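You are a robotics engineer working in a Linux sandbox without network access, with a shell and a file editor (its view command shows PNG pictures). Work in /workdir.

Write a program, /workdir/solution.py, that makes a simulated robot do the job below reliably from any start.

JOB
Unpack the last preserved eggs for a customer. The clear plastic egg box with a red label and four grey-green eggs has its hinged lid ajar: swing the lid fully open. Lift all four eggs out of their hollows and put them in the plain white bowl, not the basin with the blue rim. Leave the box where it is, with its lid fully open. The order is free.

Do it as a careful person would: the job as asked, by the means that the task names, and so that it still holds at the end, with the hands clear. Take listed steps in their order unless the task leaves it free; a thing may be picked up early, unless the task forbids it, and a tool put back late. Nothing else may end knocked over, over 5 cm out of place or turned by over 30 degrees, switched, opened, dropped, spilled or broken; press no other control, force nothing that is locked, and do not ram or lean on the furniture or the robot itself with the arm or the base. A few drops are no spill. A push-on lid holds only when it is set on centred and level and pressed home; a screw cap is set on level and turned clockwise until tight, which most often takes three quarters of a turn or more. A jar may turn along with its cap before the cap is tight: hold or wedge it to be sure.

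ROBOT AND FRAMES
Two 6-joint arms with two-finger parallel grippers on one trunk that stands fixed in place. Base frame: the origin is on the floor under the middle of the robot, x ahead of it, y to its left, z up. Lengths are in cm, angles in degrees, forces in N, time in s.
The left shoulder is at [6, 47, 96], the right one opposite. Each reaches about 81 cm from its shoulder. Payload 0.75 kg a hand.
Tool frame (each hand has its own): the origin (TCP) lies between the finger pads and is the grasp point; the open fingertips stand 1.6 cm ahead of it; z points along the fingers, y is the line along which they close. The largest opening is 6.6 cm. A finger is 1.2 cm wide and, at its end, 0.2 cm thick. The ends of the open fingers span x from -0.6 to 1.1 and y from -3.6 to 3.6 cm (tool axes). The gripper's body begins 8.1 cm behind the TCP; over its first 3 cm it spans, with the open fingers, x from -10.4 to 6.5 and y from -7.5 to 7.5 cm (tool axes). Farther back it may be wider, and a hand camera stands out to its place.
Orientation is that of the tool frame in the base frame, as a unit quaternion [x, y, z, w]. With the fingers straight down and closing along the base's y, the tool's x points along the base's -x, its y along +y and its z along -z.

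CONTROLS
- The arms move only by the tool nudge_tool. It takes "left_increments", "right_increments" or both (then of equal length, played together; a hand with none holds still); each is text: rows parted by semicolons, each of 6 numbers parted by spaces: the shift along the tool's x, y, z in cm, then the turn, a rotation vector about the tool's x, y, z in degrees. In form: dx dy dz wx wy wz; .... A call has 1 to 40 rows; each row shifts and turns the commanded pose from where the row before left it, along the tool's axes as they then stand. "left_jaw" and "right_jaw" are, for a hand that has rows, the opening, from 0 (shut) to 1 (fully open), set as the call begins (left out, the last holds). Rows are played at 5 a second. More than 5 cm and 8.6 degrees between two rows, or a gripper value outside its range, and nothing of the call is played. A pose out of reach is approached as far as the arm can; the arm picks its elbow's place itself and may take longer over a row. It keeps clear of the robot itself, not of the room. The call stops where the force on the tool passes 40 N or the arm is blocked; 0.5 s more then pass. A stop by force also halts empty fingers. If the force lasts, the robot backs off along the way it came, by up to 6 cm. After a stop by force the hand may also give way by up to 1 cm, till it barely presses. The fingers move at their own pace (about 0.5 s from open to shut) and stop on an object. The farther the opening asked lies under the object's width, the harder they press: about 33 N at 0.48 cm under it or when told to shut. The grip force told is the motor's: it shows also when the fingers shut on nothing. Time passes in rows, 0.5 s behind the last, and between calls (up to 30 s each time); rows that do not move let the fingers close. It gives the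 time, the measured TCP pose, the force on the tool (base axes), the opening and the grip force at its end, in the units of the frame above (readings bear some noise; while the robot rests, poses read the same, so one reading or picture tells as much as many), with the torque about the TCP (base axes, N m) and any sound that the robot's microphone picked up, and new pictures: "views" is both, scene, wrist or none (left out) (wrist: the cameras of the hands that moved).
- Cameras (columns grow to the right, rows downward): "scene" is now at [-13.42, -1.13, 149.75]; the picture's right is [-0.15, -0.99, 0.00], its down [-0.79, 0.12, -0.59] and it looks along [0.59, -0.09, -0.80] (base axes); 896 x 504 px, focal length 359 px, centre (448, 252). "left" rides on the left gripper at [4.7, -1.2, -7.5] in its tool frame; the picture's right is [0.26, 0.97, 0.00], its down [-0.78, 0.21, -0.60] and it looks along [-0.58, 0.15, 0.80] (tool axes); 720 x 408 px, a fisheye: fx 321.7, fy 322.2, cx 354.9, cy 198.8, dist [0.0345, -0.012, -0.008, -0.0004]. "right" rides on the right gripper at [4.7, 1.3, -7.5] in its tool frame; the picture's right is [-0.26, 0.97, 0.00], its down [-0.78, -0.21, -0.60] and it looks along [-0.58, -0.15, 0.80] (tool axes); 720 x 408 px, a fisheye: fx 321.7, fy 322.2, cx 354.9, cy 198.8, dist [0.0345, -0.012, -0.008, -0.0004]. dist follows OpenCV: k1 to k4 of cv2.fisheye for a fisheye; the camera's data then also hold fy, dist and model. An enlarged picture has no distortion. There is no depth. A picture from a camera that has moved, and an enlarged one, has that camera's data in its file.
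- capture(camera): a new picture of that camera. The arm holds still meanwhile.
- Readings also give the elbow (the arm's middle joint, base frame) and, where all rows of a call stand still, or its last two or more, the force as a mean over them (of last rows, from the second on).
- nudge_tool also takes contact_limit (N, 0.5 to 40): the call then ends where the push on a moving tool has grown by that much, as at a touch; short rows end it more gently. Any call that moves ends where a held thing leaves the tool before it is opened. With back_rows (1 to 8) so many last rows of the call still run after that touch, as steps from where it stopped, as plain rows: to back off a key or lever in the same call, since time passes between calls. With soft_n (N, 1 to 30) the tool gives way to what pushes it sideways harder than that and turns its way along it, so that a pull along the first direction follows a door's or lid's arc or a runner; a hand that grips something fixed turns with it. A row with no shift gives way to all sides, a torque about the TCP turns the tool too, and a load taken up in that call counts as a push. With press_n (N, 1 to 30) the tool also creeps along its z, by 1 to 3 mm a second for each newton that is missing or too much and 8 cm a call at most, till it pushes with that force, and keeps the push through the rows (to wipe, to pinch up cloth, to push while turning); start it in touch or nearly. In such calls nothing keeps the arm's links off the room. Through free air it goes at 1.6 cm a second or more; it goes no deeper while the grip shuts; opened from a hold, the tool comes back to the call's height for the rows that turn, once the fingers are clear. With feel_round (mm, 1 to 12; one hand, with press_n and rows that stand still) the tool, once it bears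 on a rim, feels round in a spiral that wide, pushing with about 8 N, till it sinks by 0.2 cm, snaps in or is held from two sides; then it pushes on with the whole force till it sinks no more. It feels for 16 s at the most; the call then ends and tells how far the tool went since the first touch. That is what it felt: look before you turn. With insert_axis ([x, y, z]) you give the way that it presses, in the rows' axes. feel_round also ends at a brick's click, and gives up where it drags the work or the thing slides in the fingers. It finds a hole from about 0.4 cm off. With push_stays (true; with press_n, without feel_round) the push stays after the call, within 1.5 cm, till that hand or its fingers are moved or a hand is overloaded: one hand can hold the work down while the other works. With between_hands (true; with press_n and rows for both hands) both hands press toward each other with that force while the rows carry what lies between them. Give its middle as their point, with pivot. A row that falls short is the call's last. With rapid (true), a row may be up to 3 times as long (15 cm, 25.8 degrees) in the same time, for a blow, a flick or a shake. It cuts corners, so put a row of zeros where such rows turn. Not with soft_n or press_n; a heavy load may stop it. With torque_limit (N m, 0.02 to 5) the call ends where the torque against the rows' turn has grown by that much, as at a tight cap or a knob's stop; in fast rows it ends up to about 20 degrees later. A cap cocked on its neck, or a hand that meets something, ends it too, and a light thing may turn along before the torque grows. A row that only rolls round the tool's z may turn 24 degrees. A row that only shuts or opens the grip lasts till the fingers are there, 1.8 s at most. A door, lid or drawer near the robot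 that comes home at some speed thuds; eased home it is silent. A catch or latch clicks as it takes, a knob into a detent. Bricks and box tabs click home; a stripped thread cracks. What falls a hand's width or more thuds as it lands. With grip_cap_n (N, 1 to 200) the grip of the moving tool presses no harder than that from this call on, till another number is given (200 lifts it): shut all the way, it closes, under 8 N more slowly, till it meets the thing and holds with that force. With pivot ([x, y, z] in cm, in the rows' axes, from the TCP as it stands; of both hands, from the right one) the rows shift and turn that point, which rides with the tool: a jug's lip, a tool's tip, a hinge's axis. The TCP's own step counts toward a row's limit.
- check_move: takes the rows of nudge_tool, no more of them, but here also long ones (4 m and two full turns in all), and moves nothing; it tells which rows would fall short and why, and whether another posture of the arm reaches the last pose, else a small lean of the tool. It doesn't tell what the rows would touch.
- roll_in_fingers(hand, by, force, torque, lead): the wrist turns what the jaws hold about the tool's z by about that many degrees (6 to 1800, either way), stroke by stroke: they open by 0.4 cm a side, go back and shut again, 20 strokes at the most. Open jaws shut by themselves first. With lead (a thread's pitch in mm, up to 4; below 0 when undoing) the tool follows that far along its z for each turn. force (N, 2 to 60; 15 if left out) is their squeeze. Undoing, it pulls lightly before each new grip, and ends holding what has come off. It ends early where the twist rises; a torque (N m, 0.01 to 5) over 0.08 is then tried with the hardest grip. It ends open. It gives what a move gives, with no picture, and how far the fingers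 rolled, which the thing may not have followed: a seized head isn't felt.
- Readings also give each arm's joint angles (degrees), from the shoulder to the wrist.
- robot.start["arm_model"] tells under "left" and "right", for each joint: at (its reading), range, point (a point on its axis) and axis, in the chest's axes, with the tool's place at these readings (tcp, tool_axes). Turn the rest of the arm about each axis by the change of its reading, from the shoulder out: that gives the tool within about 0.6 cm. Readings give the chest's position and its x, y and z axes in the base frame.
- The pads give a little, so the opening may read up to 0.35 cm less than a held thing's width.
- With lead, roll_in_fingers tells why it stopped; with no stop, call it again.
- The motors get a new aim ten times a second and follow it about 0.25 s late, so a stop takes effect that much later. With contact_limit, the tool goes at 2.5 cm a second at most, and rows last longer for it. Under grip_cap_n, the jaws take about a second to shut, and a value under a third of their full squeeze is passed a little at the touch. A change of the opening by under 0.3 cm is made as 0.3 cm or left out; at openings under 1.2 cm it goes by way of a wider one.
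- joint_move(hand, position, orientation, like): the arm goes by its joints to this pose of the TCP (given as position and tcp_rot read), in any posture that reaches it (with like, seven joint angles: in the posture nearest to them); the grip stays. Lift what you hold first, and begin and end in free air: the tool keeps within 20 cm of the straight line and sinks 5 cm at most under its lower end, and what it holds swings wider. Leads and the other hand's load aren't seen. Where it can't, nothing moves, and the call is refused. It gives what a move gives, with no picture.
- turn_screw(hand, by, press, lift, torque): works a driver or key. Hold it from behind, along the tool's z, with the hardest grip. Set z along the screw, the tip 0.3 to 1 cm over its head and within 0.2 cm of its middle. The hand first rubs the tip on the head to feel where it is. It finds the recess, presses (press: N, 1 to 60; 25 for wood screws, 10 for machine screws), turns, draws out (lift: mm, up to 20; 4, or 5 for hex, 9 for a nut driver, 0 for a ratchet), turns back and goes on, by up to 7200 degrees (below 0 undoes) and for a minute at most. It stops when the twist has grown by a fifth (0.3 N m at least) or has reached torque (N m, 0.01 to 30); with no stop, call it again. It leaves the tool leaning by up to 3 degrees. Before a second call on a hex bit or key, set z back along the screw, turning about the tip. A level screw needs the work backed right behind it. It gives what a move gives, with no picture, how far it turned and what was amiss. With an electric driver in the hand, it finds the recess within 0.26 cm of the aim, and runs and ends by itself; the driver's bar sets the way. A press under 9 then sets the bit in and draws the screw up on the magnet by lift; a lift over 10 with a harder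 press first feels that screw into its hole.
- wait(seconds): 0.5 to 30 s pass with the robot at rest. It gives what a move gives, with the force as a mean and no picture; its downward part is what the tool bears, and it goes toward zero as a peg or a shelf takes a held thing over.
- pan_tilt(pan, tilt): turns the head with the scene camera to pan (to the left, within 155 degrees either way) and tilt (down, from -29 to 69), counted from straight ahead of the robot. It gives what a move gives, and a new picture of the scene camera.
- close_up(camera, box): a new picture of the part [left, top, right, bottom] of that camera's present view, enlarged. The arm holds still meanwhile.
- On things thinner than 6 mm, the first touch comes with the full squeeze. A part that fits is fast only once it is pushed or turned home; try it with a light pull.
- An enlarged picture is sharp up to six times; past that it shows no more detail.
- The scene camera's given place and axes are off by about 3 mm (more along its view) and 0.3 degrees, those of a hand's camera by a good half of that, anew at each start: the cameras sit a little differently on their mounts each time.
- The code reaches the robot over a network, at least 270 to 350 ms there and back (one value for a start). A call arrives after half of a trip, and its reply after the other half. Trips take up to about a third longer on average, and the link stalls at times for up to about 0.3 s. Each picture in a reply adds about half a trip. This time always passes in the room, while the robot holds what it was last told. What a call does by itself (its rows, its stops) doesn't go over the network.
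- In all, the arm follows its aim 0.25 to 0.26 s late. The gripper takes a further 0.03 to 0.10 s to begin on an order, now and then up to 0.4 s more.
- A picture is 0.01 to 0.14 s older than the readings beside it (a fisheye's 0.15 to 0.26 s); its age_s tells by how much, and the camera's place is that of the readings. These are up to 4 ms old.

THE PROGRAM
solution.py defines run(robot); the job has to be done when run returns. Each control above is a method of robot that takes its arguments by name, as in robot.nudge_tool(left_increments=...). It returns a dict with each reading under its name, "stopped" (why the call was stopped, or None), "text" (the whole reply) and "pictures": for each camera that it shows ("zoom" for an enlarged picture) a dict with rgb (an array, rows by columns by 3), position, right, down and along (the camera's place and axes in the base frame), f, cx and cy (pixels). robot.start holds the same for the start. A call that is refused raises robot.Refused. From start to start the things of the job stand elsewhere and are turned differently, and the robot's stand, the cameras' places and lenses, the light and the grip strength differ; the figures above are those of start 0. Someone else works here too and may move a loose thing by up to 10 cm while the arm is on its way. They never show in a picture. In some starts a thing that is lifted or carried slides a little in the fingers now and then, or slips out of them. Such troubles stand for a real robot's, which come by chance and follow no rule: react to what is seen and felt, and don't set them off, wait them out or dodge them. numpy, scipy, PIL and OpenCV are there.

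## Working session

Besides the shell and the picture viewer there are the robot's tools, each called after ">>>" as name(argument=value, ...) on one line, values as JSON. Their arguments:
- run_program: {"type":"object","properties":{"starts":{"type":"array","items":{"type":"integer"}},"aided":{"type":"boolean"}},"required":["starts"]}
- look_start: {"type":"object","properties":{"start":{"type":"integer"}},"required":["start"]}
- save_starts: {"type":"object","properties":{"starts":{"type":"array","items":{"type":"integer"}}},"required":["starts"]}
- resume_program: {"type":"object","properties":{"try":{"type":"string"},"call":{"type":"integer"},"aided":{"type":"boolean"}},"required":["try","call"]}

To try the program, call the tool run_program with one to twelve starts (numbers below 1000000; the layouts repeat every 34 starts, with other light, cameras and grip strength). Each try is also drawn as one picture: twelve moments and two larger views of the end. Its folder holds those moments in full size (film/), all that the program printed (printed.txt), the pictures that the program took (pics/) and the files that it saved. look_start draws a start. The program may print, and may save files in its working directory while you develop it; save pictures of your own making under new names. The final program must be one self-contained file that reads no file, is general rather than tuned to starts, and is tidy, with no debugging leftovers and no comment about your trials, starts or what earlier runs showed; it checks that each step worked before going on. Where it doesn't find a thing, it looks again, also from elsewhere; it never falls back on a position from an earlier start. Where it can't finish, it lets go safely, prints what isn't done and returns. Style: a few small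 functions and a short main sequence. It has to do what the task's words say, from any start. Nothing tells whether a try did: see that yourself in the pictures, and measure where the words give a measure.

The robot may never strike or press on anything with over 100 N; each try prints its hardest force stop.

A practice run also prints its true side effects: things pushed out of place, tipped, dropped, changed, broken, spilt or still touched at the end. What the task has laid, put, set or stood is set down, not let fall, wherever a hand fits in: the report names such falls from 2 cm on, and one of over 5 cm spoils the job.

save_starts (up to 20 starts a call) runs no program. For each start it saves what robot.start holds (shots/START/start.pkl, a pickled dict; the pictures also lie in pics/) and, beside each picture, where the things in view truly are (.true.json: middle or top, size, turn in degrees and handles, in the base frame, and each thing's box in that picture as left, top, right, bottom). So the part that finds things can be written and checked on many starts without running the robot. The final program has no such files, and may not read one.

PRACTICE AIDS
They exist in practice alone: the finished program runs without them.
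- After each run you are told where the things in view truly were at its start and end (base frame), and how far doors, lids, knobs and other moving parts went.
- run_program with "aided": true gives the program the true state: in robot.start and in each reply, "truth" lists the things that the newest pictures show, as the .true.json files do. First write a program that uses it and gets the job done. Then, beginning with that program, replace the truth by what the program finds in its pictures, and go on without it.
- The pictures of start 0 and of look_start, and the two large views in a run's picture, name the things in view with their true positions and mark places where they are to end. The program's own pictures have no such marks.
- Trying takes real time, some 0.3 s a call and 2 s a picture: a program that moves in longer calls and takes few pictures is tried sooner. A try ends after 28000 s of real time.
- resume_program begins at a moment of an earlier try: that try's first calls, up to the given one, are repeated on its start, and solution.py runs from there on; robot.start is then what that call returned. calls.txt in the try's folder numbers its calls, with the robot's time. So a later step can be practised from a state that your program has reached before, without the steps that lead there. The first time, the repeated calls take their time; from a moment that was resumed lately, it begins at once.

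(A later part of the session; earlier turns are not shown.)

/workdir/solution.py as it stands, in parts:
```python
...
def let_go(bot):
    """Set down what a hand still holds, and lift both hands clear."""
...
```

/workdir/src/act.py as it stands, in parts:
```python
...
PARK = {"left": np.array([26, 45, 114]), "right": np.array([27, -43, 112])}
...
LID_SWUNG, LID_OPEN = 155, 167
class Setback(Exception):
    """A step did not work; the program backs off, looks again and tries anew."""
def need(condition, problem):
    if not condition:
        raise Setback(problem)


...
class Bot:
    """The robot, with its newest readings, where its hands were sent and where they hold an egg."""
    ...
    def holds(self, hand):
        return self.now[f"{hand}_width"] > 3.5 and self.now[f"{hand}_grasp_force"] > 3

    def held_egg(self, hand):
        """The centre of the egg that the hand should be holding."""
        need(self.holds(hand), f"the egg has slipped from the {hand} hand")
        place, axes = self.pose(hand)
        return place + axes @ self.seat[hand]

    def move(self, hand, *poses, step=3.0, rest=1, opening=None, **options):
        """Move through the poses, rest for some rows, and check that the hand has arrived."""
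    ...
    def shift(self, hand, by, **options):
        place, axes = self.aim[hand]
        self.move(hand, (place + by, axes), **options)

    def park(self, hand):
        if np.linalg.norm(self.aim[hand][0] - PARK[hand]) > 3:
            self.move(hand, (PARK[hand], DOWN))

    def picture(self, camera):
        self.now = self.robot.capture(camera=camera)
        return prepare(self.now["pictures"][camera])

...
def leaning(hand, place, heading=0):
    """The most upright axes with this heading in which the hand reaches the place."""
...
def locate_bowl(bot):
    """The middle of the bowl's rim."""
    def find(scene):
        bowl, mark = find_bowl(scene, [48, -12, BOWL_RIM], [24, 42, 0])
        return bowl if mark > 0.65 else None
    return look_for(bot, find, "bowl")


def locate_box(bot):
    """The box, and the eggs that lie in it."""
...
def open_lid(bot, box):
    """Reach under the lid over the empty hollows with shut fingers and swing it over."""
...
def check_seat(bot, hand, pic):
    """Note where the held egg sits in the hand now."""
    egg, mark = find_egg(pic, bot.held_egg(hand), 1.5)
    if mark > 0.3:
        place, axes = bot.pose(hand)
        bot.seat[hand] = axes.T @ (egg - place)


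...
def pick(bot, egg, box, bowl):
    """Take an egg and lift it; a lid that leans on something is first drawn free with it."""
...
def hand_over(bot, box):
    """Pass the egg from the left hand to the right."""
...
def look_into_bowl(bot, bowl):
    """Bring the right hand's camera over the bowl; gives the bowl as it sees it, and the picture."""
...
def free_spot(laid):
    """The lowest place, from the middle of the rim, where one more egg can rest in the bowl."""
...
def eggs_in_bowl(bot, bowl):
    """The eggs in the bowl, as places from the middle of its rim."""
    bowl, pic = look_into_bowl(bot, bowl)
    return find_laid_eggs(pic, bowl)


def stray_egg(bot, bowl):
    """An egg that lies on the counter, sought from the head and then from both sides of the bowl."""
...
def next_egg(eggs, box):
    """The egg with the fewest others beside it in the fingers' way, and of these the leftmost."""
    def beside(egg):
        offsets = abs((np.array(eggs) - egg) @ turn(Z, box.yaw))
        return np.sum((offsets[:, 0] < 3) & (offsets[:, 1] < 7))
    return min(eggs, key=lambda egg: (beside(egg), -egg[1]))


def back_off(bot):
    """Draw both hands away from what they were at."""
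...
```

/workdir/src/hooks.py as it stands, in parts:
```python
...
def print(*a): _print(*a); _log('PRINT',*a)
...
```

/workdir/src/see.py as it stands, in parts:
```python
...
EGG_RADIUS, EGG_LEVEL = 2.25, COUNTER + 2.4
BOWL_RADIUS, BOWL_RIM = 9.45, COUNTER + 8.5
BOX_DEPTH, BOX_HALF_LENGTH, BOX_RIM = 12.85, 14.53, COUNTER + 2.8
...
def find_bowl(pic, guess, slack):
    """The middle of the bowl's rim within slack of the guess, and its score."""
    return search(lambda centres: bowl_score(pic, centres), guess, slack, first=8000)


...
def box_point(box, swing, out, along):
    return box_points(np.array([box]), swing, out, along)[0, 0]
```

```bash
cd /workdir && cat build.sh && wc -l src/*.py && cat src/act.py
```

```text
cat src/see.py src/act.py src/hooks.py > solution.py
  371 src/act.py
  274 src/act_v1.py
    9 src/exp.py
   75 src/hooks.py
  219 src/see.py
  948 total


DOWN = np.diag([-1.0, 1.0, -1.0])
SHOULDER = {"left": np.array([6, 47, 96]), "right": np.array([6, -47, 96])}
PARK = {"left": np.array([26, 45, 114]), "right": np.array([27, -43, 112])}
WRIST_BEHIND_TCP, WRIST_REACH, FULL_OPENING = 20.0, 57.5, 6.6
GRIP_FORCE = 11
CARRY_LEVEL = COUNTER + 14
GIVING, TAKING = turn(X, -55) @ turn(Z, -90) @ DOWN, turn(X, 55) @ DOWN

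# The outside of an open hand, in its tool frame.
HAND_SHAPE = np.array([(x, side * y, z) for xs, y, z in (
    ((-0.6, 1.1), 3.4, 1.6), ((-1, 2.7), 4.3, -2), ((-1.5, 4), 5.5, -5), ((-10.4, 0, 6.5), 7.5, -8.1))
    for x in xs for side in (-1, 0, 1)])

# The fingertip's way round the hinge: swing, distance from the hinge, lean of the hand.
LID_PATH = np.array([(10.5, 10.4, 60), (37, 10.8, 60), (66, 10.9, 50), (90, 10.5, 40),
                     (122, 9.4, 32), (155, 8.3, 30), (178, 7.9, 29), (192, 8.0, 28)])
LID_SWUNG, LID_OPEN = 155, 167


class Setback(Exception):
    """A step did not work; the program backs off, looks again and tries anew."""


def need(condition, problem):
    if not condition:
        raise Setback(problem)


def overreach(hand, place, axes):
    """By how much a pose lies beyond the arm's easy reach."""
    return np.linalg.norm(place - WRIST_BEHIND_TCP * axes[..., 2] - SHOULDER[hand], axis=-1) - WRIST_REACH


def poses_between(hand, start, end, step):
    """Poses a step apart that lead straight to the end, drawn in where the arm would be stretched."""
    twist = Rotation.from_matrix(start[1].T @ end[1]).as_rotvec(degrees=True)
    count = int(max(np.linalg.norm(end[0] - start[0]) / step, np.linalg.norm(twist) / min(7, 3 * step))) + 1
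    for share in np.arange(1, count + 1) / count:
        place = start[0] + share * (end[0] - start[0])
        axes = start[1] @ Rotation.from_rotvec(share * twist, degrees=True).as_matrix()
        yield place + max(overreach(hand, place, axes) - 0.8, 0) * unit((SHOULDER[hand] - place) * (X + Y)), axes


def row_between(start, end):
    """The row for nudge_tool that leads from one pose to the next."""
    twist = Rotation.from_matrix(start[1].T @ end[1]).as_rotvec(degrees=True)
    return " ".join(f"{value:.4f}" for value in (*start[1].T @ (end[0] - start[0]), *twist))


class Bot:
    """The robot, with its newest readings, where its hands were sent and where they hold an egg."""

    def __init__(self, robot):
        self.robot, self.now = robot, robot.start
        self.aim = {hand: self.pose(hand) for hand in PARK}
        self.seat = {hand: np.array([0.3, 0, 0.8]) for hand in PARK}

    def pose(self, hand):
        return np.array(self.now[f"{hand}_position"]), Rotation.from_quat(self.now[f"{hand}_tcp_rot"]).as_matrix()

    def holds(self, hand):
        return self.now[f"{hand}_width"] > 3.5 and self.now[f"{hand}_grasp_force"] > 3

    def held_egg(self, hand):
        """The centre of the egg that the hand should be holding."""
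        need(self.holds(hand), f"the egg has slipped from the {hand} hand")
        place, axes = self.pose(hand)
        return place + axes @ self.seat[hand]

    def move(self, hand, *poses, step=3.0, rest=1, opening=None, **options):
        """Move through the poses, rest for some rows, and check that the hand has arrived."""
        way = [self.aim[hand]]
        for pose in poses:
            way += poses_between(hand, way[-1], pose, step)
        way += [way[-1]] * rest
        rows = [row_between(*leg) for leg in zip(way, way[1:])]
        if opening is not None:
            options[f"{hand}_jaw"] = min(opening / FULL_OPENING, 1)
        for first in range(0, len(rows), 40):
            part = rows[first:first + 40]
            self.now = self.robot.nudge_tool(**{f"{hand}_increments": "; ".join(part)}, **options)
            self.aim[hand] = way[first + len(part)]
            if self.now["stopped"] or np.linalg.norm(self.pose(hand)[0] - self.aim[hand][0]) > 3.5:
                self.aim = {each: self.pose(each) for each in PARK}
                raise Setback(self.now["stopped"] or f"the {hand} hand has not arrived")

    def shift(self, hand, by, **options):
        place, axes = self.aim[hand]
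        self.move(hand, (place + by, axes), **options)

    def park(self, hand):
        if np.linalg.norm(self.aim[hand][0] - PARK[hand]) > 3:
            self.move(hand, (PARK[hand], DOWN))

    def picture(self, camera):
        self.now = self.robot.capture(camera=camera)
        return prepare(self.now["pictures"][camera])

    def close_up(self, scene, place, half_width):
        """An enlarged scene picture of what lies round the place."""
        column, row = project(scene, place)
        half = half_width * scene["f"] / np.linalg.norm(place - scene["position"]) * np.array([1, 0.56])
        middle = np.clip([column, row], half, scene["rgb"].shape[1::-1] - half)
        box = [int(v) for v in (*(middle - half), *(middle + half))]
        return prepare(self.robot.close_up(camera="scene", box=box)["pictures"]["zoom"])


def leaning(hand, place, heading=0):
    """The most upright axes with this heading in which the hand reaches the place."""
    for lean in range(0, 46, 2):
        axes = turn(np.cross(place - SHOULDER[hand], Z), lean) @ turn(Z, heading) @ DOWN
        if overreach(hand, place, axes) < 0:
            return axes
    raise Setback(f"{place.round()} is out of the {hand} hand's reach")


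def look_for(bot, find, name):
    """Turn the head this way and that until find(scene) gives a thing."""
    for pan, tilt in ((0, 47), (15, 42), (-20, 52)):
        thing = find(prepare(bot.robot.pan_tilt(pan=pan, tilt=tilt)["pictures"]["scene"]))
        if thing is not None:
            return thing
    raise Setback(f"the {name} is not to be seen")


def locate_bowl(bot):
    """The middle of the bowl's rim."""
    def find(scene):
        bowl, mark = find_bowl(scene, [48, -12, BOWL_RIM], [24, 42, 0])
        return bowl if mark > 0.65 else None
    return look_for(bot, find, "bowl")


def locate_box(bot):
    """The box, and the eggs that lie in it."""
    def find(scene):
        fits = [find_box(scene, [50, 15, 0, lid], [18, 25, 25, 45]) for lid in (45, 135)]
        box, _ = max(fits, key=lambda fit: fit[1])
        near = bot.close_up(scene, box_point(box, 0, 0, 0), 28)
        box, mark = find_box(near, box._replace(lid=90), [1.5, 1.5, 3, 90])
        middle = np.r_[box_point(box, 0, BOX_DEPTH / 2, 0)[:2], EGG_LEVEL]
        return (box, find_eggs(near, middle, [8, 16, 0], 0.6)) if mark > 0.5 else None
    return look_for(bot, find, "egg box")


def open_lid(bot, box):
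    """Reach under the lid over the empty hollows with shut fingers and swing it over."""
    def pose(swing, out, lean, back=0):
        axes = turn(Z, box.yaw) @ turn(Y, -lean) @ DOWN
        way_in = turn(Z, box.yaw) @ turn(Y, swing - LID_PATH[0, 0]) @ X
        return box_point(box, swing, out, 6) - 1.6 * axes[:, 2] - back * way_in, axes

    swing = max(box.lid - 13, 0.45 * box.lid)
    entry = [swing] + [np.interp(swing, LID_PATH[:, 0], LID_PATH[:, i]) for i in (1, 2)]
    place, axes = pose(*entry, back=7)
    bot.move("left", (place - 8 * axes[:, 2] + 2 * Z, axes), (place, axes), opening=0)
    scene = bot.picture("scene")
    _, mark = find_box(scene, box, [12, 12, 20, 0])
    need(find_box(scene, box, [1, 1, 2, 5])[1] > mark - 0.05, "the box has been moved")
    bot.picture("left")
    bot.move("left", pose(*entry), step=1.2)
    bot.picture("scene")
    bot.move("left", *(pose(*stop) for stop in LID_PATH if stop[0] > swing + 5), step=1.2)
    bot.move("left", pose(146, 7.2, 30), pose(78, 14.3, 20))


def sight_egg(bot, hand, guess, slack):
    """Where the hand's camera sees the egg: in the base frame and in the tool's."""
    egg, mark = find_egg(bot.picture(hand), guess, slack)
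    need(mark > 0.5, f"the {hand} hand does not see the egg")
    place, axes = bot.pose(hand)
    return egg, axes.T @ (egg - place)


def check_seat(bot, hand, pic):
    """Note where the held egg sits in the hand now."""
    egg, mark = find_egg(pic, bot.held_egg(hand), 1.5)
    if mark > 0.3:
        place, axes = bot.pose(hand)
        bot.seat[hand] = axes.T @ (egg - place)


def close_on(bot, hand, egg, depth, opening):
    """Steer the fingers round the egg by the hand's camera, till it lies at that depth, and grip."""
    seat = np.array([0.3, np.clip(bot.seat[hand][1], -0.4, 0.4), depth])
    egg, seen = sight_egg(bot, hand, egg, 3.5)
    for back in (4, 2, 0.9, 0, 0):
        miss = seen - seat - back * Z
        if back == 0 and miss[2] < 0.35:
            break
        bot.shift(hand, bot.pose(hand)[1] @ miss, step=0.3 + back / 3, opening=opening)
        egg, seen = sight_egg(bot, hand, egg, 1.5)
    need(seen[2] < 1.7 and abs(seen[0] - seat[0]) < 1, "the fingers did not get round the egg")
    bot.move(hand, rest=5, opening=0, grip_cap_n=GRIP_FORCE)
    need(bot.holds(hand), f"the {hand} hand missed the egg")
    bot.seat[hand] = seen


def choose_grasp(egg, box, bowl):
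    """The hand and the axes, as near to upright and square to the box as reach and room allow."""
    def options(hand, side):
        turns = [turn(turn(Z, way) @ X, lean) @ turn(Z, heading) for heading in range(-75, 76, 15)
                 for way in range(0, 360, 15) for lean in range(0, 42, 3)]
        usual = turn(Z, box.yaw) @ turn(turn(Z, side * 30) @ X, -side * 12)
        turns = np.array(turns) @ usual
        points = egg + (HAND_SHAPE - 0.7 * Z) @ (turns @ DOWN).transpose(0, 2, 1)
        from_bowl = np.hypot(*(points - bowl).T[:2]).T - BOWL_RADIUS + np.clip(BOWL_RIM - points[..., 2] - 3, 0, 9) / 1.3
        room = np.minimum(np.maximum(from_bowl, points[..., 2] - BOWL_RIM) - 1, points[..., 2] - COUNTER - 0.5)
        cost = Rotation.from_matrix(turns @ usual.T).magnitude() - np.minimum(room.min(1), 0)
        cost += 10 * (overreach(hand, egg + 3 * Z, turns @ DOWN) > 0)
        return cost.min(), hand, turns[cost.argmin()] @ DOWN

    cost, hand, axes = min(options("left", 1), options("right", -1))
    need(cost < 2.5, "no hand can get at the egg")
    return hand, axes


def pick(bot, egg, box, bowl):
    """Take an egg and lift it; a lid that leans on something is first drawn free with it."""
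    hand, axes = choose_grasp(egg, box, bowl)
    ahead, aside, _ = (egg - box_point(box, 0, BOX_DEPTH / 2, 0)) @ turn(Z, box.yaw)
    in_hollow = abs(ahead) < 4.5 and abs(aside) < 12.5
    bot.move(hand, (egg - axes @ [-1, 0, 15], axes), (egg - axes @ [-1, 0, 8.5], axes), opening=FULL_OPENING)
    close_on(bot, hand, egg, 0.7, 5.1 if in_hollow else FULL_OPENING)
    if in_hollow and box.lid < LID_OPEN:
        bot.shift(hand, turn(Z, box.yaw) @ X * -np.clip(0.25 * (LID_OPEN - box.lid), 0.6, 2), step=0.3)
    bot.shift(hand, 7 * Z, step=1)
    check_seat(bot, hand, bot.picture(hand))


def meeting_place(box):
    return np.array([min(box.x - 5, 50), 2, CARRY_LEVEL])


def hand_over(bot, box):
    """Pass the egg from the left hand to the right."""
    place, axes = bot.aim["left"]
    giving = meeting_place(box) - GIVING @ bot.seat["left"], GIVING
    bot.move("left", (np.r_[place[:2], CARRY_LEVEL], axes), giving, step=2)
    egg = bot.held_egg("left")
    bot.move("right", *((egg - back * TAKING[:, 2], TAKING) for back in (15, 9)), opening=FULL_OPENING)
    close_on(bot, "right", bot.held_egg("left"), 0.5, FULL_OPENING)
    bot.move("left", rest=2, opening=FULL_OPENING)
    bot.shift("left", -10 * GIVING[:, 2], step=1.5)
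    check_seat(bot, "right", bot.picture("right"))
    bot.park("left")


def look_into_bowl(bot, bowl):
    """Bring the right hand's camera over the bowl; gives the bowl as it sees it, and the picture."""
    for _ in range(3):
        place = bowl + [-5, 0, 10]
        low, axes = bot.aim["right"]
        bot.move("right", (np.r_[low[:2], max(low[2], CARRY_LEVEL)], axes), (place, leaning("right", place)), step=2)
        pic = bot.picture("right")
        seen, mark = find_bowl(pic, bowl, [13, 13, 2])
        need(mark > 0.3, "the bowl is not under the hand")
        if np.linalg.norm(seen - bowl) < 3:
            return seen, pic
        bowl = seen
    raise Setback("the bowl does not stay in its place")


def free_spot(laid):
    """The lowest place, from the middle of the rim, where one more egg can rest in the bowl."""
    spots = np.outer(np.arange(1.5, 4.6, 0.25), RING).ravel()
    level = resting_level(abs(spots))
    for x, y, z in laid:
        apart = abs(spots - complex(x, y))
        level = np.where(apart < 5, np.maximum(level, z + np.sqrt(np.maximum(25 - apart ** 2, 0))), level)
    best = np.argmin(level + 0.02 * abs(spots.imag) + 0.01 * spots.real)
    return np.array([spots[best].real, spots[best].imag, level[best]])


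def lay_in_bowl(bot, bowl, laid):
    """Set the right hand's egg down in the bowl, beside those that lie there; gives the bowl."""
    bowl, _ = look_into_bowl(bot, bowl)
    spot = free_spot(laid)
    axes = leaning("right", bowl + spot + 3 * Z, (np.degrees(np.arctan2(spot[1], spot[0])) + 90) % 180 - 90)
    bot.move("right", (bowl + [*spot[:2], 5] - axes @ bot.seat["right"], axes), step=2)
    pic = bot.picture("right")
    check_seat(bot, "right", pic)
    bowl, mark = find_bowl(pic, bowl, [2.5, 2.5, 1.2])
    need(mark > 0.15, "the bowl is not under the hand")
    for _ in range(8):
        way = bowl + spot - bot.held_egg("right")
        if way[2] > -0.6 or way[2] > -3 and bot.now["right_contact_force"][2] > 10:
            break
        way[2] = min(way[2] + 3, max(way[2] + 0.3, -1))
        bot.shift("right", way, step=max(0.25, -way[2] / 6))
    bot.move("right", rest=3, opening=bot.now["right_width"] + 1.2)
    bot.shift("right", 11 * Z, step=1.5)
    return bowl


def eggs_in_bowl(bot, bowl):
    """The eggs in the bowl, as places from the middle of its rim."""
    bowl, pic = look_into_bowl(bot, bowl)
    return find_laid_eggs(pic, bowl)


def stray_egg(bot, bowl):
    """An egg that lies on the counter, sought from the head and then from both sides of the bowl."""
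    def outside_bowl(pic):
        eggs = find_eggs(pic, [48, -5, EGG_LEVEL], [24, 48, 0], 0.55)
        at_rim = [egg + (pic["position"] - egg) * (BOWL_RIM - egg[2]) / (pic["position"][2] - egg[2]) for egg in eggs]
        return [egg for egg, point in zip(eggs, at_rim) if np.linalg.norm(point - bowl) > BOWL_RADIUS - 0.5]

    bot.park("right")
    scene = bot.picture("scene")
    for guess in outside_bowl(scene):
        egg, mark = find_egg(bot.close_up(scene, guess, 14), guess, [1.5, 1.5, 0])
        if mark > 0.55:
            return egg
    for side in (1, -1):
        place = bowl + [2, 12 * side, 14]
        bot.move("right", (place, leaning("right", place)), opening=FULL_OPENING)
        eggs = outside_bowl(bot.picture("right"))
        bot.park("right")
        if eggs:
            return eggs[0]
    raise Setback("an egg is missing")


def next_egg(eggs, box):
    """The egg with the fewest others beside it in the fingers' way, and of these the leftmost."""
    def beside(egg):
        offsets = abs((np.array(eggs) - egg) @ turn(Z, box.yaw))
        return np.sum((offsets[:, 0] < 3) & (offsets[:, 1] < 7))
    return min(eggs, key=lambda egg: (beside(egg), -egg[1]))


def back_off(bot):
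    """Draw both hands away from what they were at."""
    for hand in PARK:
        place, axes = bot.aim[hand]
        if place[2] < CARRY_LEVEL + 5:
            back = place - (0 if bot.holds(hand) else 7) * axes[:, 2]
            with suppress(Setback, bot.robot.Refused):
                bot.move(hand, (back, axes), (np.r_[back[:2], max(back[2], CARRY_LEVEL)], axes), step=1.5)


def run(robot):
    bot = Bot(robot)
    box, bowl, laid = None, None, []
    for _ in range(30):
        try:
            if bot.holds("left"):
                hand_over(bot, box)
            elif bot.holds("right"):
                bowl = lay_in_bowl(bot, bowl, laid)
                laid = eggs_in_bowl(bot, bowl)
            else:
                for hand in PARK:
                    bot.park(hand)
                bowl, (box, eggs) = locate_bowl(bot), locate_box(bot)
                if box.lid < LID_SWUNG:
                    open_lid(bot, box)
                    continue
                if len(eggs) + len(laid) < 4:
                    laid = eggs_in_bowl(bot, bowl)
                    bot.park("right")
                if len(laid) == 4 and not eggs:
                    print(f"Done; the lid is at {box.lid:.0f} degrees.")
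                    return
                pick(bot, next_egg(eggs, box) if eggs else stray_egg(bot, bowl), box, bowl)
        except (Setback, robot.Refused) as problem:
            print(f"Setback: {problem}")
            back_off(bot)
```

```bash
cd /workdir && cat src/see.py && cat src/hooks.py && cat lg.sh
```

```text
"""Swing the egg box's lid fully open and lay its four eggs in the white bowl.

Lengths are in cm and angles in degrees, in the robot's base frame.
"""
from collections import namedtuple
from contextlib import suppress

import cv2
import numpy as np
from scipy.spatial.transform import Rotation

X, Y, Z = np.eye(3)
RING = np.exp(2j * np.pi * np.arange(48) / 48)
CIRCLE = np.outer(RING.real, X) + np.outer(RING.imag, Y)
DBG = []

COUNTER = 85.0
WORK_MIDDLE, WORK_REACH = np.array([46.0, -3.0]), np.array([22.0, 45.0])
EGG_RADIUS, EGG_LEVEL = 2.25, COUNTER + 2.4
BOWL_RADIUS, BOWL_RIM = 9.45, COUNTER + 8.5
BOX_DEPTH, BOX_HALF_LENGTH, BOX_RIM = 12.85, 14.53, COUNTER + 2.8
LID_HOLLOW, LABEL_NEAR, LABEL_FAR, LABEL_HALF_LENGTH = 2.75, 1.15, 6.75, 12.65

Box = namedtuple("Box", "x y yaw lid")  # the hinge's middle, the box's turn, the lid's angle


def unit(v):
    return v / np.linalg.norm(v, axis=-1, keepdims=True)


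def turn(axis, degrees):
    return Rotation.from_rotvec(unit(axis) * degrees, degrees=True).as_matrix()


def ramp(value, low, high):
    """0 at low, 1 at high, and 0 where the value is unknown."""
    return np.nan_to_num(np.clip((value - low) / (high - low), 0, 1))


def prepare(pic):
    """Add the picture's log colours, and a map of its thin bright lines, in a frame of NaN."""
    colours = np.log(cv2.GaussianBlur(pic["rgb"].astype(np.float32), (0, 0), 1.1) + 8)
    lines = cv2.morphologyEx(colours[..., 1], cv2.MORPH_TOPHAT, np.ones((9, 9)))
    lines = np.tanh(lines / 0.25)
    layers = np.dstack([colours, lines + cv2.GaussianBlur(lines, (0, 0), 3)])
    return dict(pic, layers=np.pad(layers, [(1, 1), (1, 1), (0, 0)], constant_values=np.nan))


def project(pic, points):
    """The columns and rows at which points show in a picture."""
    rel = points - np.asarray(pic["position"])
    x, y, z = (rel @ np.asarray(pic[axis]) for axis in ("right", "down", "along"))
    scale = 1 / np.maximum(z, 1e-6)
    if pic.get("model") == "fisheye":
        side = np.hypot(x, y) + 1e-9
        angle = np.arctan2(side, z)
        scale = angle * np.polyval([*pic["dist"][::-1], 1], angle ** 2) / side
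    return pic["cx"] + pic["f"] * x * scale, pic["cy"] + pic.get("fy", pic["f"]) * y * scale


def sample(pic, points):
    """Log red, green and blue and the line strength that the picture shows at points."""
    columns, rows = project(pic, points)
    height, width, _ = pic["layers"].shape
    values = pic["layers"][np.clip(rows + 1, 0, height - 1).astype(int),
                           np.clip(columns + 1, 0, width - 1).astype(int)]
    return np.moveaxis(values, -1, 0)


def search(score, middle, reach, first=3000, keep=60, rounds=50):
    """The parameters within reach of the middle that score best, and their score."""
    rng = np.random.default_rng(0)
    middle, reach = np.array(middle, float), np.array(reach, float)
    tries = rng.uniform(-1, 1, (first, len(middle)))
    marks = np.concatenate([score(middle + reach * part) for part in np.array_split(tries, first // 1000)])
    for _ in range(rounds):
        best = np.argsort(-marks)[:keep]
        base, one, other = tries[rng.choice(best, (3, keep))]
        new = np.clip(base + 0.7 * (one - other), -1, 1)
        tries, marks = np.r_[tries[best], new], np.r_[marks[best], score(middle + reach * new)]
    return middle + reach * tries[marks.argmax()], marks.max()


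def egg_outlines(pic, eggs):
    """The offsets from centre to outline, for rows of an egg's centre and its stretch to an oval."""
    sight = eggs[:, :3] - pic["position"]
    across = unit(np.cross(pic["down"], sight))
    upward = np.cross(unit(sight), across)
    stretch = eggs[:, 3:4] + 1j * eggs[:, 4:5]
    oval = (RING * (1 + abs(stretch)) + stretch * RING.conj()) * EGG_RADIUS
    oval /= np.sqrt(np.maximum(1 - EGG_RADIUS ** 2 / (sight ** 2).sum(1, keepdims=True), 0.1))
    return oval.real[..., None] * across[:, None] + oval.imag[..., None] * upward[:, None]


def egg_score(pic, eggs):
    """How well grey-green ovals stand out from what lies round them."""
    far = np.linalg.norm(eggs[:, :3] - pic["position"], axis=1).mean()
    gap = max(0.03, 1.3 * far / pic["f"] / EGG_RADIUS)
    scales = np.array([0.3, 0.65, 1 - 3 * gap, 1 - gap, 1 + gap, 1.12 + gap])[:, None, None, None]
    red, green, blue, _ = sample(pic, eggs[:, None, :3] + scales * egg_outlines(pic, eggs))
    tint = green - red
    eggy = ramp(tint, -0.02, 0.07) * ramp(tint, 0.45, 0.33) * ramp(abs(blue - green + 0.06), 0.22, 0.13)
    greener, brighter = np.diff(-tint[2:5], axis=0), abs(np.diff(green[2:5], axis=0))
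    step = 3 * (greener[1] - 0.5 * abs(greener[0])).clip(0)
    step = np.nan_to_num(step + (brighter[1] - brighter[0]).clip(0) * (1 - 0.7 * eggy[5]))
    edge = step / (step + 0.3) * ramp(tint[2], -0.3, -0.1)
    marks = (edge + 0.2 * eggy[1] * (1 - eggy[5])).mean(1) * np.sqrt(eggy[:2].mean((0, 2)))
    stretch = np.hypot(eggs[:, 3], eggs[:, 4])
    return marks - 3 * np.maximum(stretch - 0.1, 0) - 2 * (stretch - 0.04) ** 2


def find_egg(pic, guess, slack, known=()):
    """The centre of an egg within slack of the guess, other than the known ones, and its score."""
    def score(eggs):
        sight = unit(eggs[:, :3] - pic["position"])
        taken = sum(np.linalg.norm(np.cross(sight, egg - pic["position"]), axis=1) < 2.6 for egg in known)
        return egg_score(pic, eggs) - taken
    egg, mark = search(score, [*guess, 0, 0], [*(np.ones(3) * slack), 0.1, 0.1])
    return egg[:3], mark


def find_eggs(pic, middle, reach, least):
    """All eggs within reach of the middle that score at least so much."""
    eggs = []
    while len(eggs) < 4:
        egg, mark = find_egg(pic, middle, reach, eggs)
        if mark < least:
            break
        eggs.append(egg)
    return eggs


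def resting_level(radius):
    """The height over the rim of an egg's centre, when it lies this far from the bowl's middle."""
    return -5.35 + 1.3 * np.maximum(radius - 1.95, 0)


def find_laid_eggs(pic, bowl):
    """The eggs in the bowl, told by their tint against its white; places from the rim's middle."""
    def tint(points):
        red, green, _, _ = sample(pic, points)
        return green - red

    white = np.nanmedian(tint(bowl - 1.5 * Z + 7.5 * CIRCLE))
    flat = (np.arange(0.3, 6.5, 0.3)[:, None, None] * CIRCLE).reshape(-1, 3)
    spots = flat + np.outer(resting_level(np.linalg.norm(flat, axis=1)), Z)
    outlines = egg_outlines(pic, np.c_[bowl + spots, 0 * spots[:, :2]])
    points = bowl + spots[:, None] + np.array([0.3, 0.6, 0.85, 1.25])[:, None, None, None] * outlines
    eggy = ramp(tint(points) - white, 0.04, 0.1)
    fit = eggy[:3].mean((0, 2)) ** 4 * (0.5 + (eggy[2] * (1 - eggy[3])).mean(1))
    sights, fresh, laid = unit(points[1:3] - pic["position"]), eggy[1:3], []
    while len(laid) < 4:
        marks = fit * fresh.mean((0, 2))
        DBG.append(marks.max())
        if marks.max() < 0.2:
            break
        laid.append(spots[marks.argmax()])
        aside = np.linalg.norm(np.cross(sights, bowl + laid[-1] - pic["position"]), axis=-1)
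        fresh = fresh * (aside > 1.1 * EGG_RADIUS)
    return laid


def bowl_score(pic, centres):
    """How well a white disc of the bowl's size, with no pale or blue rim round it, shows."""
    gap = max(0.1, 1.5 * np.linalg.norm(centres.mean(0) - pic["position"]) / pic["f"])
    radii = BOWL_RADIUS + np.array([-3, -1.2, -gap, gap, 1.2])
    red, green, blue, _ = sample(pic, centres[:, None] + radii[:, None, None, None] * CIRCLE)
    white = ramp(abs(green - red) + abs(blue - green), 0.3, 0.15) * ramp(blue, 4.2, 4.8)
    edge = ramp(blue[2] - blue[3], 0, 0.6) + 0.5 * ramp(blue[1] - blue[4], 0.1, 0.5)
    return (white[1] * (edge + 0.3 * white[0]) * (1 - ramp(blue[4] - red[4], 0.1, 0.3))).mean(1) / 1.8


def box_points(boxes, swing, out, along, hollow=0):
    """Points of boxes: so far out from the hinge and along it, swung up from the base's rim."""
    swing = np.radians(swing)
    ahead = hollow * np.sin(swing) - out * np.cos(swing)
    flat = boxes[:, :1] + 1j * boxes[:, 1:2] + (ahead + 1j * along) * np.exp(1j * np.radians(boxes[:, 2:3]))
    up = BOX_RIM + out * np.sin(swing) + hollow * np.cos(swing)
    return np.stack(np.broadcast_arrays(flat.real, flat.imag, up), -1)


def frame(near, far, half_length):
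    """Points round a rectangle that lies along the hinge: how far out and how far along."""
    ends, sides = np.linspace(near + 0.8, far - 0.8, 8), np.linspace(-0.9, 0.9, 12) * half_length
    return (np.r_[ends, ends, np.repeat([near, far], 12)],
            np.r_[np.repeat([-half_length, half_length], 8), sides, sides])


def box_score(pic, boxes):
    """How well the white rims of base and lid, the red label and its yellow logo show."""
    def on_lid(out, along):
        return sample(pic, box_points(boxes, lid, out, along, LID_HOLLOW))

    def label_red(margin):
        red, green, _, _ = on_lid(*frame(LABEL_NEAR - margin, LABEL_FAR + margin, LABEL_HALF_LENGTH + margin))
        return 2 * red - green

    lid, rim = boxes[:, 3:], frame(0.1, BOX_DEPTH, BOX_HALF_LENGTH)
    base_rim, lid_rim = (ramp(sample(pic, box_points(boxes, swing, *rim))[3], 0, 2).mean(1) for swing in (0, lid))
    label = sum(ramp(label_red(-margin) - label_red(margin), 0.2, 1.2).mean(1) for margin in (0.15, 0.8)) / 2
    spot = 1.7 * RING[::4]
    red, green, blue, _ = on_lid((LABEL_NEAR + LABEL_FAR) / 2 + spot.real, spot.imag)
    logo = (ramp(green - blue, 0.1, 0.5) * ramp(red - green, -0.15, -0.05)).mean(1)
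    return 0.35 * base_rim + 0.2 * lid_rim + 0.3 * label + 0.15 * logo


def find_bowl(pic, guess, slack):
    """The middle of the bowl's rim within slack of the guess, and its score."""
    return search(lambda centres: bowl_score(pic, centres), guess, slack, first=8000)


def find_box(pic, guess, slack):
    """The box within slack of the guess, and its score."""
    box, mark = search(lambda boxes: box_score(pic, boxes), guess, slack, first=40000, keep=150)
    return Box(*box), mark


def box_point(box, swing, out, along):
    return box_points(np.array([box]), swing, out, along)[0, 0]


# ---- development logging ----
import time as _t, pickle as _pk
np.set_printoptions(precision=2,suppress=True,linewidth=200)
_F=[]; _T=[]; _REC=[]
def _log(*a):
    if not _F: _F.append(open('log.txt','w'))
    _F[0].write(' '.join(str(x) for x in a)+'\n'); _F[0].flush()
_print=print
def print(*a): _print(*a); _log('PRINT',*a)
def _truth(r):
    T=r.get('truth')
    if not T: return
    g=lambda n:[t for t in T if t['name']==n]
    _log('      TRUTH lid',[(t['now'],t['pivot'][:2]) for t in g('large egg box lid')],'box',[(t['centre'],t['yaw'],t['tilt']) for t in g('large egg box')],'bowl',[(t['centre'],t['tilt']) for t in g('noodle bowl')],'eggs',[t['centre'] for t in g('large preserved egg')])
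class _Spy:
    def __init__(s,r): s.r=r; s.start=r.start; s.Refused=r.Refused; s.n=0
    def __getattr__(s,k):
        f=getattr(s.r,k)
        def call(**kw):
            s.n+=1; r=f(**kw)
            for p in r.get('pictures',{}).values(): p['n']=s.n
            if k in('pan_tilt',) or (k=='capture' and kw['camera']=='scene') : _truth(r)
            if k=='nudge_tool':
                h='left' if 'left_increments' in kw else 'right'
                _log('  #%d %.0fs'%(s.n,r['time_s']),h[0],np.array(r[h+'_position']),'F',np.round(r[h+'_contact_force']).astype(int),'w',r[h+'_width'],r[h+'_grasp_force'],(r['stopped'] or '')[:90],r.get('sound','') or '')
            if k=='capture' and kw['camera']!='scene' and TRUTH_ALL: _truth(r)
            return r
        return call
TRUTH_ALL=False
def _tile(p,u,v,s,size=200):
    cu,cv_=u.mean(),v.mean(); r=1.4*max(np.ptp(u),np.ptp(v))/2; k=size/2/r
    M=np.array([[k,0,size/2-k*(cu-.5)],[0,k,size/2-k*(cv_-.5)]])
    im=cv2.warpAffine(cv2.LUT(np.ascontiguousarray(p['rgb']),(255*(np.arange(256)/255)**.7).astype(np.uint8)),M,(size,size),flags=cv2.INTER_LINEAR)
    for a,b in zip(u,v): cv2.circle(im,(int((size/2+k*(a-cu))*8),int((size/2+k*(b-cv_))*8)),6,(255,255,0),-1,cv2.LINE_AA,3)
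    cv2.putText(im,s,(2,12),0,.42,(0,255,255)); _T.append(im)
_search=search
def search(score,middle,reach,**kw):
    x,m=_search(score,middle,reach,**kw); search.last=x; return x,m
def _wrap(name,show=None):
    f=globals()[name]
    def g(*a,**kw):
        if not show: _log(name,*[x for x in a if isinstance(x,(str,np.ndarray,Box))])
        r=f(*a,**kw)
        if show: show(a,r)
        elif r is not None and name!='eggs_in_bowl': _log('  ->',name,np.array(r) if name in('eggs_in_bowl',) else r)
        return r
    globals()[name]=g
def _egg(a,r):
    e=search.last; p=a[0]; _REC.append(('egg',p.get('n'),a[1:],r))
    _tile(p,*project(p,e[:3]+egg_outlines(p,e[None])[0]),'#%s %.2f'%(p.get('n'),r[1])); _log('    egg #%s'%p.get('n'),r[0],'%.2f'%r[1])
def _bowl(a,r):
    p=a[0]; _REC.append(('bowl',p.get('n'),a[1:],r))
    _tile(p,*project(p,r[0]+BOWL_RADIUS*np.stack([RING.real,RING.imag,0*RING.real],1)),'#%s %.2f'%(p.get('n'),r[1])); _log('    bowl #%s'%p.get('n'),r[0],'%.2f'%r[1])
def _box(a,r):
    p=a[0]; b=r[0]; P=[box_point(b,sw,o,l) for sw in(0,b.lid) for o,l in [(o,l) for o in np.linspace(0,12.9,5) for l in(-14.5,14.5)]+[(12.9,l) for l in np.linspace(-12,12,7)]]
    _tile(p,*project(p,np.array(P)),'#%s %.2f'%(p.get('n'),r[1])); _log('    box #%s'%p.get('n'),np.array(b),'%.2f'%r[1])
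_wrap('find_egg',_egg); _wrap('find_bowl',_bowl); _wrap('find_box',_box)
_wrap('sight_egg',lambda a,r:_log('      in tool',r[1]))
def _laid(a,r):
    p=a[0]; P=[a[1]+BOWL_RADIUS*CIRCLE]+[a[1]+e+egg_outlines(p,np.r_[a[1]+e,0,0][None])[0] for e in r]
    _tile(p,*project(p,np.concatenate(P)),'#%s n=%d'%(p.get('n'),len(r))); _log('    laid #%s'%p.get('n'),np.array(r).round(1).tolist(),np.array(DBG)); DBG.clear()
_wrap('find_laid_eggs',_laid)
_wrap('free_spot',lambda a,r:_log('    spot',r))
_wrap('check_seat',lambda a,r:_log('      seat',a[1],a[0].seat[a[1]]))
_wrap('choose_grasp',lambda a,r:_log('    grasp',r[0],'z',r[1][:,2],'x',r[1][:,0]))
for _n in ('open_lid','pick','hand_over','lay_in_bowl','eggs_in_bowl','stray_egg','back_off'): _wrap(_n)
_run=run
def run(robot):
    try: _run(_Spy(robot))
    finally:
        while len(_T)%8: _T.append(_T[0]*0)
        for k in range(0,len(_T),64):
            cv2.imwrite('dbg%d.jpg'%(k//64),np.vstack([np.hstack(_T[i:i+8]) for i in range(k,min(k+64,len(_T)),8)])[...,::-1])
sed -E 's/ +/ /g; s/np.float64//g; s/the force on the tool changed by as much as was asked.*/TOUCH/; s/Box\(.*//; s/\[ /[/g' "$1" | cut -c1-230
```

```bash
cd /workdir && ls runs | tail -5 && ls runs/011_start5 && head -20 runs/011_start5/calls.txt | cut -c1-250 && cat src/exp.py && grep -n "capture" -r src/act_v1.py && sed -n 1,80p src/act_v1.py
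```

```text
009_start6
009_start7
010_start5
010_start7
011_start5
calls.txt
film
film.png
log.txt
printed.txt
solution.py
1 2.7 s nudge_tool
2 6.0 s nudge_tool
3 7.4 s pan_tilt
4 8.4 s close_up
5 13.5 s nudge_tool
6 13.8 s capture
7 21.9 s nudge_tool
8 24.3 s nudge_tool
9 28.0 s nudge_tool
10 29.3 s pan_tilt
11 30.2 s close_up
12 35.5 s nudge_tool
13 35.8 s capture
14 37.8 s nudge_tool
15 38.1 s capture
16 39.8 s nudge_tool
17 40.1 s capture
18 42.1 s nudge_tool
19 42.4 s capture
20 44.1 s nudge_tool

def _run(robot):
    bot=Bot(robot); bowl=np.array([54.03,-16.7,93.5]); print(bot.now['right_joint angles'],bot.pose('right')[0])
    for heading in (105,90,75,45,0,-45,-75,-90,-105):
        above=bowl+[1,-3.6,9]; axes=leaning('right',above,heading)
        rows=rows_between(bot.aim['right'],(above,axes),2)
        r=robot.check_move(right_increments="; ".join(" ".join(f"{v:.4f}" for v in row) for row in rows))
        print(heading,len(rows),np.degrees(np.arccos(-axes[2,2])).round(),r['text'][:330],[k for k in r if 'left' not in k and 'right' not in k] if heading==0 else '')
    axes=leaning('right',above,105); bot.move('right',(above,axes),step=2); print(bot.now['text'][:300],bot.now['right_joint angles'],bot.pose('right')[0])
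77:        return prepare(self.robot.capture(camera=camera)["pictures"][camera])


DOWN = np.diag([-1.0, 1.0, -1.0])
SHOULDER = {"left": np.array([6, 47, 96]), "right": np.array([6, -47, 96])}
PARK = {"left": np.array([26, 45, 114]), "right": np.array([27, -43, 112])}
WRIST_BEHIND_TCP, WRIST_REACH, FULL_OPENING = 20.0, 58.0, 6.6
GRIP_FORCE = 11
CARRY_LEVEL = COUNTER + 14

# The fingertip's way round the hinge: swing, distance from the hinge, lean of the hand.
LID_PATH = np.array([(13, 10.6, 60), (37, 10.8, 60), (66, 10.9, 50), (90, 10.5, 40),
                     (122, 9.4, 32), (155, 8.3, 30), (178, 7.9, 30)])
LID_OPEN = 150


class Setback(Exception):
    """A step did not work; the program lets go, looks again and tries anew."""


def need(condition, problem):
    if not condition:
        raise Setback(problem)


def turn(axis, degrees):
    return Rotation.from_rotvec(unit(axis) * degrees, degrees=True).as_matrix()


def rows_between(start, end, step):
    """Rows for nudge_tool that lead straight from one pose to another."""
    shift = start[1].T @ (end[0] - start[0])
    twist = Rotation.from_matrix(start[1].T @ end[1]).as_rotvec(degrees=True)
    count = int(max(np.linalg.norm(shift) / step, np.linalg.norm(twist) / min(7, 3 * step))) + 1
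    so_far = Rotation.from_rotvec(np.outer(np.arange(count) / count, twist), degrees=True)
    return [np.r_[row, twist / count] for row in so_far.inv().apply(shift / count)]


class Bot:
    """The robot, with its newest readings and the poses that its hands were last sent to."""

    def __init__(self, robot):
        self.robot, self.now = robot, robot.start
        self.aim = {hand: self.pose(hand) for hand in PARK}
        self.between_pads = {hand: 0.0 for hand in PARK}  # the y at which its camera sees a held egg

    def pose(self, hand):
        return np.array(self.now[f"{hand}_position"]), Rotation.from_quat(self.now[f"{hand}_tcp_rot"]).as_matrix()

    def holds(self, hand):
        return self.now[f"{hand}_width"] > 3.5 and self.now[f"{hand}_grasp_force"] > 3

    def move(self, hand, *poses, step=3.0, rest=1, opening=None, **limits):
        """Move through the poses; tells whether a touch ended the move."""
        way = [self.aim[hand], *poses]
        rows = [row for leg in zip(way, poses) for row in rows_between(*leg, step)] + [np.zeros(6)] * rest
        if opening is not None:
            limits[f"{hand}_jaw"] = opening / FULL_OPENING
        for first in range(0, len(rows), 40):
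            text = "; ".join(" ".join(f"{v:.4f}" for v in row) for row in rows[first:first + 40])
            self.now = self.robot.nudge_tool(**{f"{hand}_increments": text}, **limits)
            if self.now["stopped"]:
                self.aim = {each: self.pose(each) for each in PARK}
                need("as was asked" in self.now["stopped"], self.now["stopped"])
                return True
        self.aim[hand] = way[-1]
        return False

    def shift(self, hand, by, **options):
        place, axes = self.aim[hand]
        return self.move(hand, (place + by, axes), **options)

    def park(self, hand):
        if np.linalg.norm(self.aim[hand][0] - PARK[hand]) > 3:
            self.move(hand, (PARK[hand], DOWN))

    def picture(self, camera):
        return prepare(self.robot.capture(camera=camera)["pictures"][camera])

    def close_up(self, scene, place, half_width):
        """An enlarged scene picture of what lies round the place."""
```

```bash
cd /workdir && python - <<'EOF'
s=open('src/act.py').read()
old=s[s.index("def lay_in_bowl"):s.index("def eggs_in_bowl")]
new='''def set_down(bot, hand, place):
    """Lower the held egg to the place, or till something bears it, let go and lift the hand."""
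    for _ in range(8):
        way = place - bot.held_egg(hand)
        if way[2] > -0.6 or way[2] > -3 and bot.now[f"{hand}_contact_force"][2] > 10:
            break
        way[2] = min(way[2] + 3, max(way[2] + 0.3, -1))
        bot.shift(hand, way, step=max(0.25, -way[2] / 6))
    bot.move(hand, rest=3, opening=bot.now[f"{hand}_width"] + 1.2)
    bot.shift(hand, 11 * Z, step=1.5)


def lay_in_bowl(bot, bowl, laid):
    """Set the right hand's egg down in the bowl, beside those that lie there; gives the bowl."""
    bowl, _ = look_into_bowl(bot, bowl)
    spot = free_spot(laid)
    axes = leaning("right", bowl + spot + 3 * Z, (np.degrees(np.arctan2(spot[1], spot[0])) + 90) % 180 - 90)
    bot.move("right", (bowl + [*spot[:2], 5] - axes @ bot.seat["right"], axes), step=2)
    pic = bot.picture("right")
    check_seat(bot, "right", pic)
    bowl, mark = find_bowl(pic, bowl, [2.5, 2.5, 1.2])
    need(mark > 0.15, "the bowl is not under the hand")
    set_down(bot, "right", bowl + spot)
    return bowl


'''
s=s.replace(old,new)
old=s[s.index("def run(robot)"):]
new='''def let_go(bot, box):
    """Lay what a hand still holds on the counter beside the box, and take both hands away."""
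    for hand in PARK:
        with suppress(Setback, bot.robot.Refused):
            if bot.holds(hand):
                place = np.r_[box_point(box, 0, 3, -BOX_HALF_LENGTH - 4)[:2], EGG_LEVEL]
                bot.move(hand, (place + 11 * Z, leaning(hand, place + 3 * Z)), step=2)
                set_down(bot, hand, place)
            bot.park(hand)


def run(robot):
    bot = Bot(robot)
    box, bowl, laid = None, None, []
    for _ in range(28):
        try:
            if bot.holds("left"):
                hand_over(bot, box)
            elif bot.holds("right"):
                bowl = lay_in_bowl(bot, bowl, laid)
                laid = eggs_in_bowl(bot, bowl)
            else:
                for hand in PARK:
                    bot.park(hand)
                bowl, (box, eggs) = locate_bowl(bot), locate_box(bot)
                if box.lid < LID_SWUNG:
                    open_lid(bot, box)
                    continue
                if len(eggs) + len(laid) < 4:
                    laid = eggs_in_bowl(bot, bowl)
                    bot.park("right")
                if len(laid) == 4 and not eggs:
                    break
                pick(bot, next_egg(eggs, box) if eggs else stray_egg(bot, bowl), box, bowl)
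        except (Setback, robot.Refused) as problem:
            print(f"Setback: {problem}")
            back_off(bot)
    let_go(bot, box)
    if len(laid) < 4:
        print(f"Not done: only {len(laid)} of the 4 eggs are in the bowl.")
    if box is None or box.lid < LID_OPEN:
        print("Not done: the lid is not fully open.")
'''
s=s.replace(old,new)
s=s.replace('''        seen, mark = find_bowl(pic, bowl, [13, 13, 2])
        need(mark > 0.3, "the bowl is not under the hand")
        if np.linalg.norm(seen - bowl) < 3:
            return seen, pic
        bowl = seen
    raise Setback("the bowl does not stay in its place")''','''        seen, mark = find_bowl(pic, bowl, [13, 13, 2])
        if mark < 0.3:
            bot.park("right")
            seen = locate_bowl(bot)
        elif np.linalg.norm(seen - bowl) < 3:
            return seen, pic
        bowl = seen
    raise Setback("the right hand does not see the bowl")''')
s=s.replace("np.clip(BOWL_RIM - points[..., 2] - 3, 0, 9) / 1.3","np.clip(BOWL_RIM - points[..., 2] - 1.5, 0, 9) / 1.3")
s=s.replace("np.maximum(from_bowl, points[..., 2] - BOWL_RIM) - 1,","np.maximum(from_bowl, points[..., 2] - BOWL_RIM) - 0.6,")
open('src/act.py','w').write(s)
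EOF
bash build.sh && python -c "import solution"
```

```text
(no output)
```

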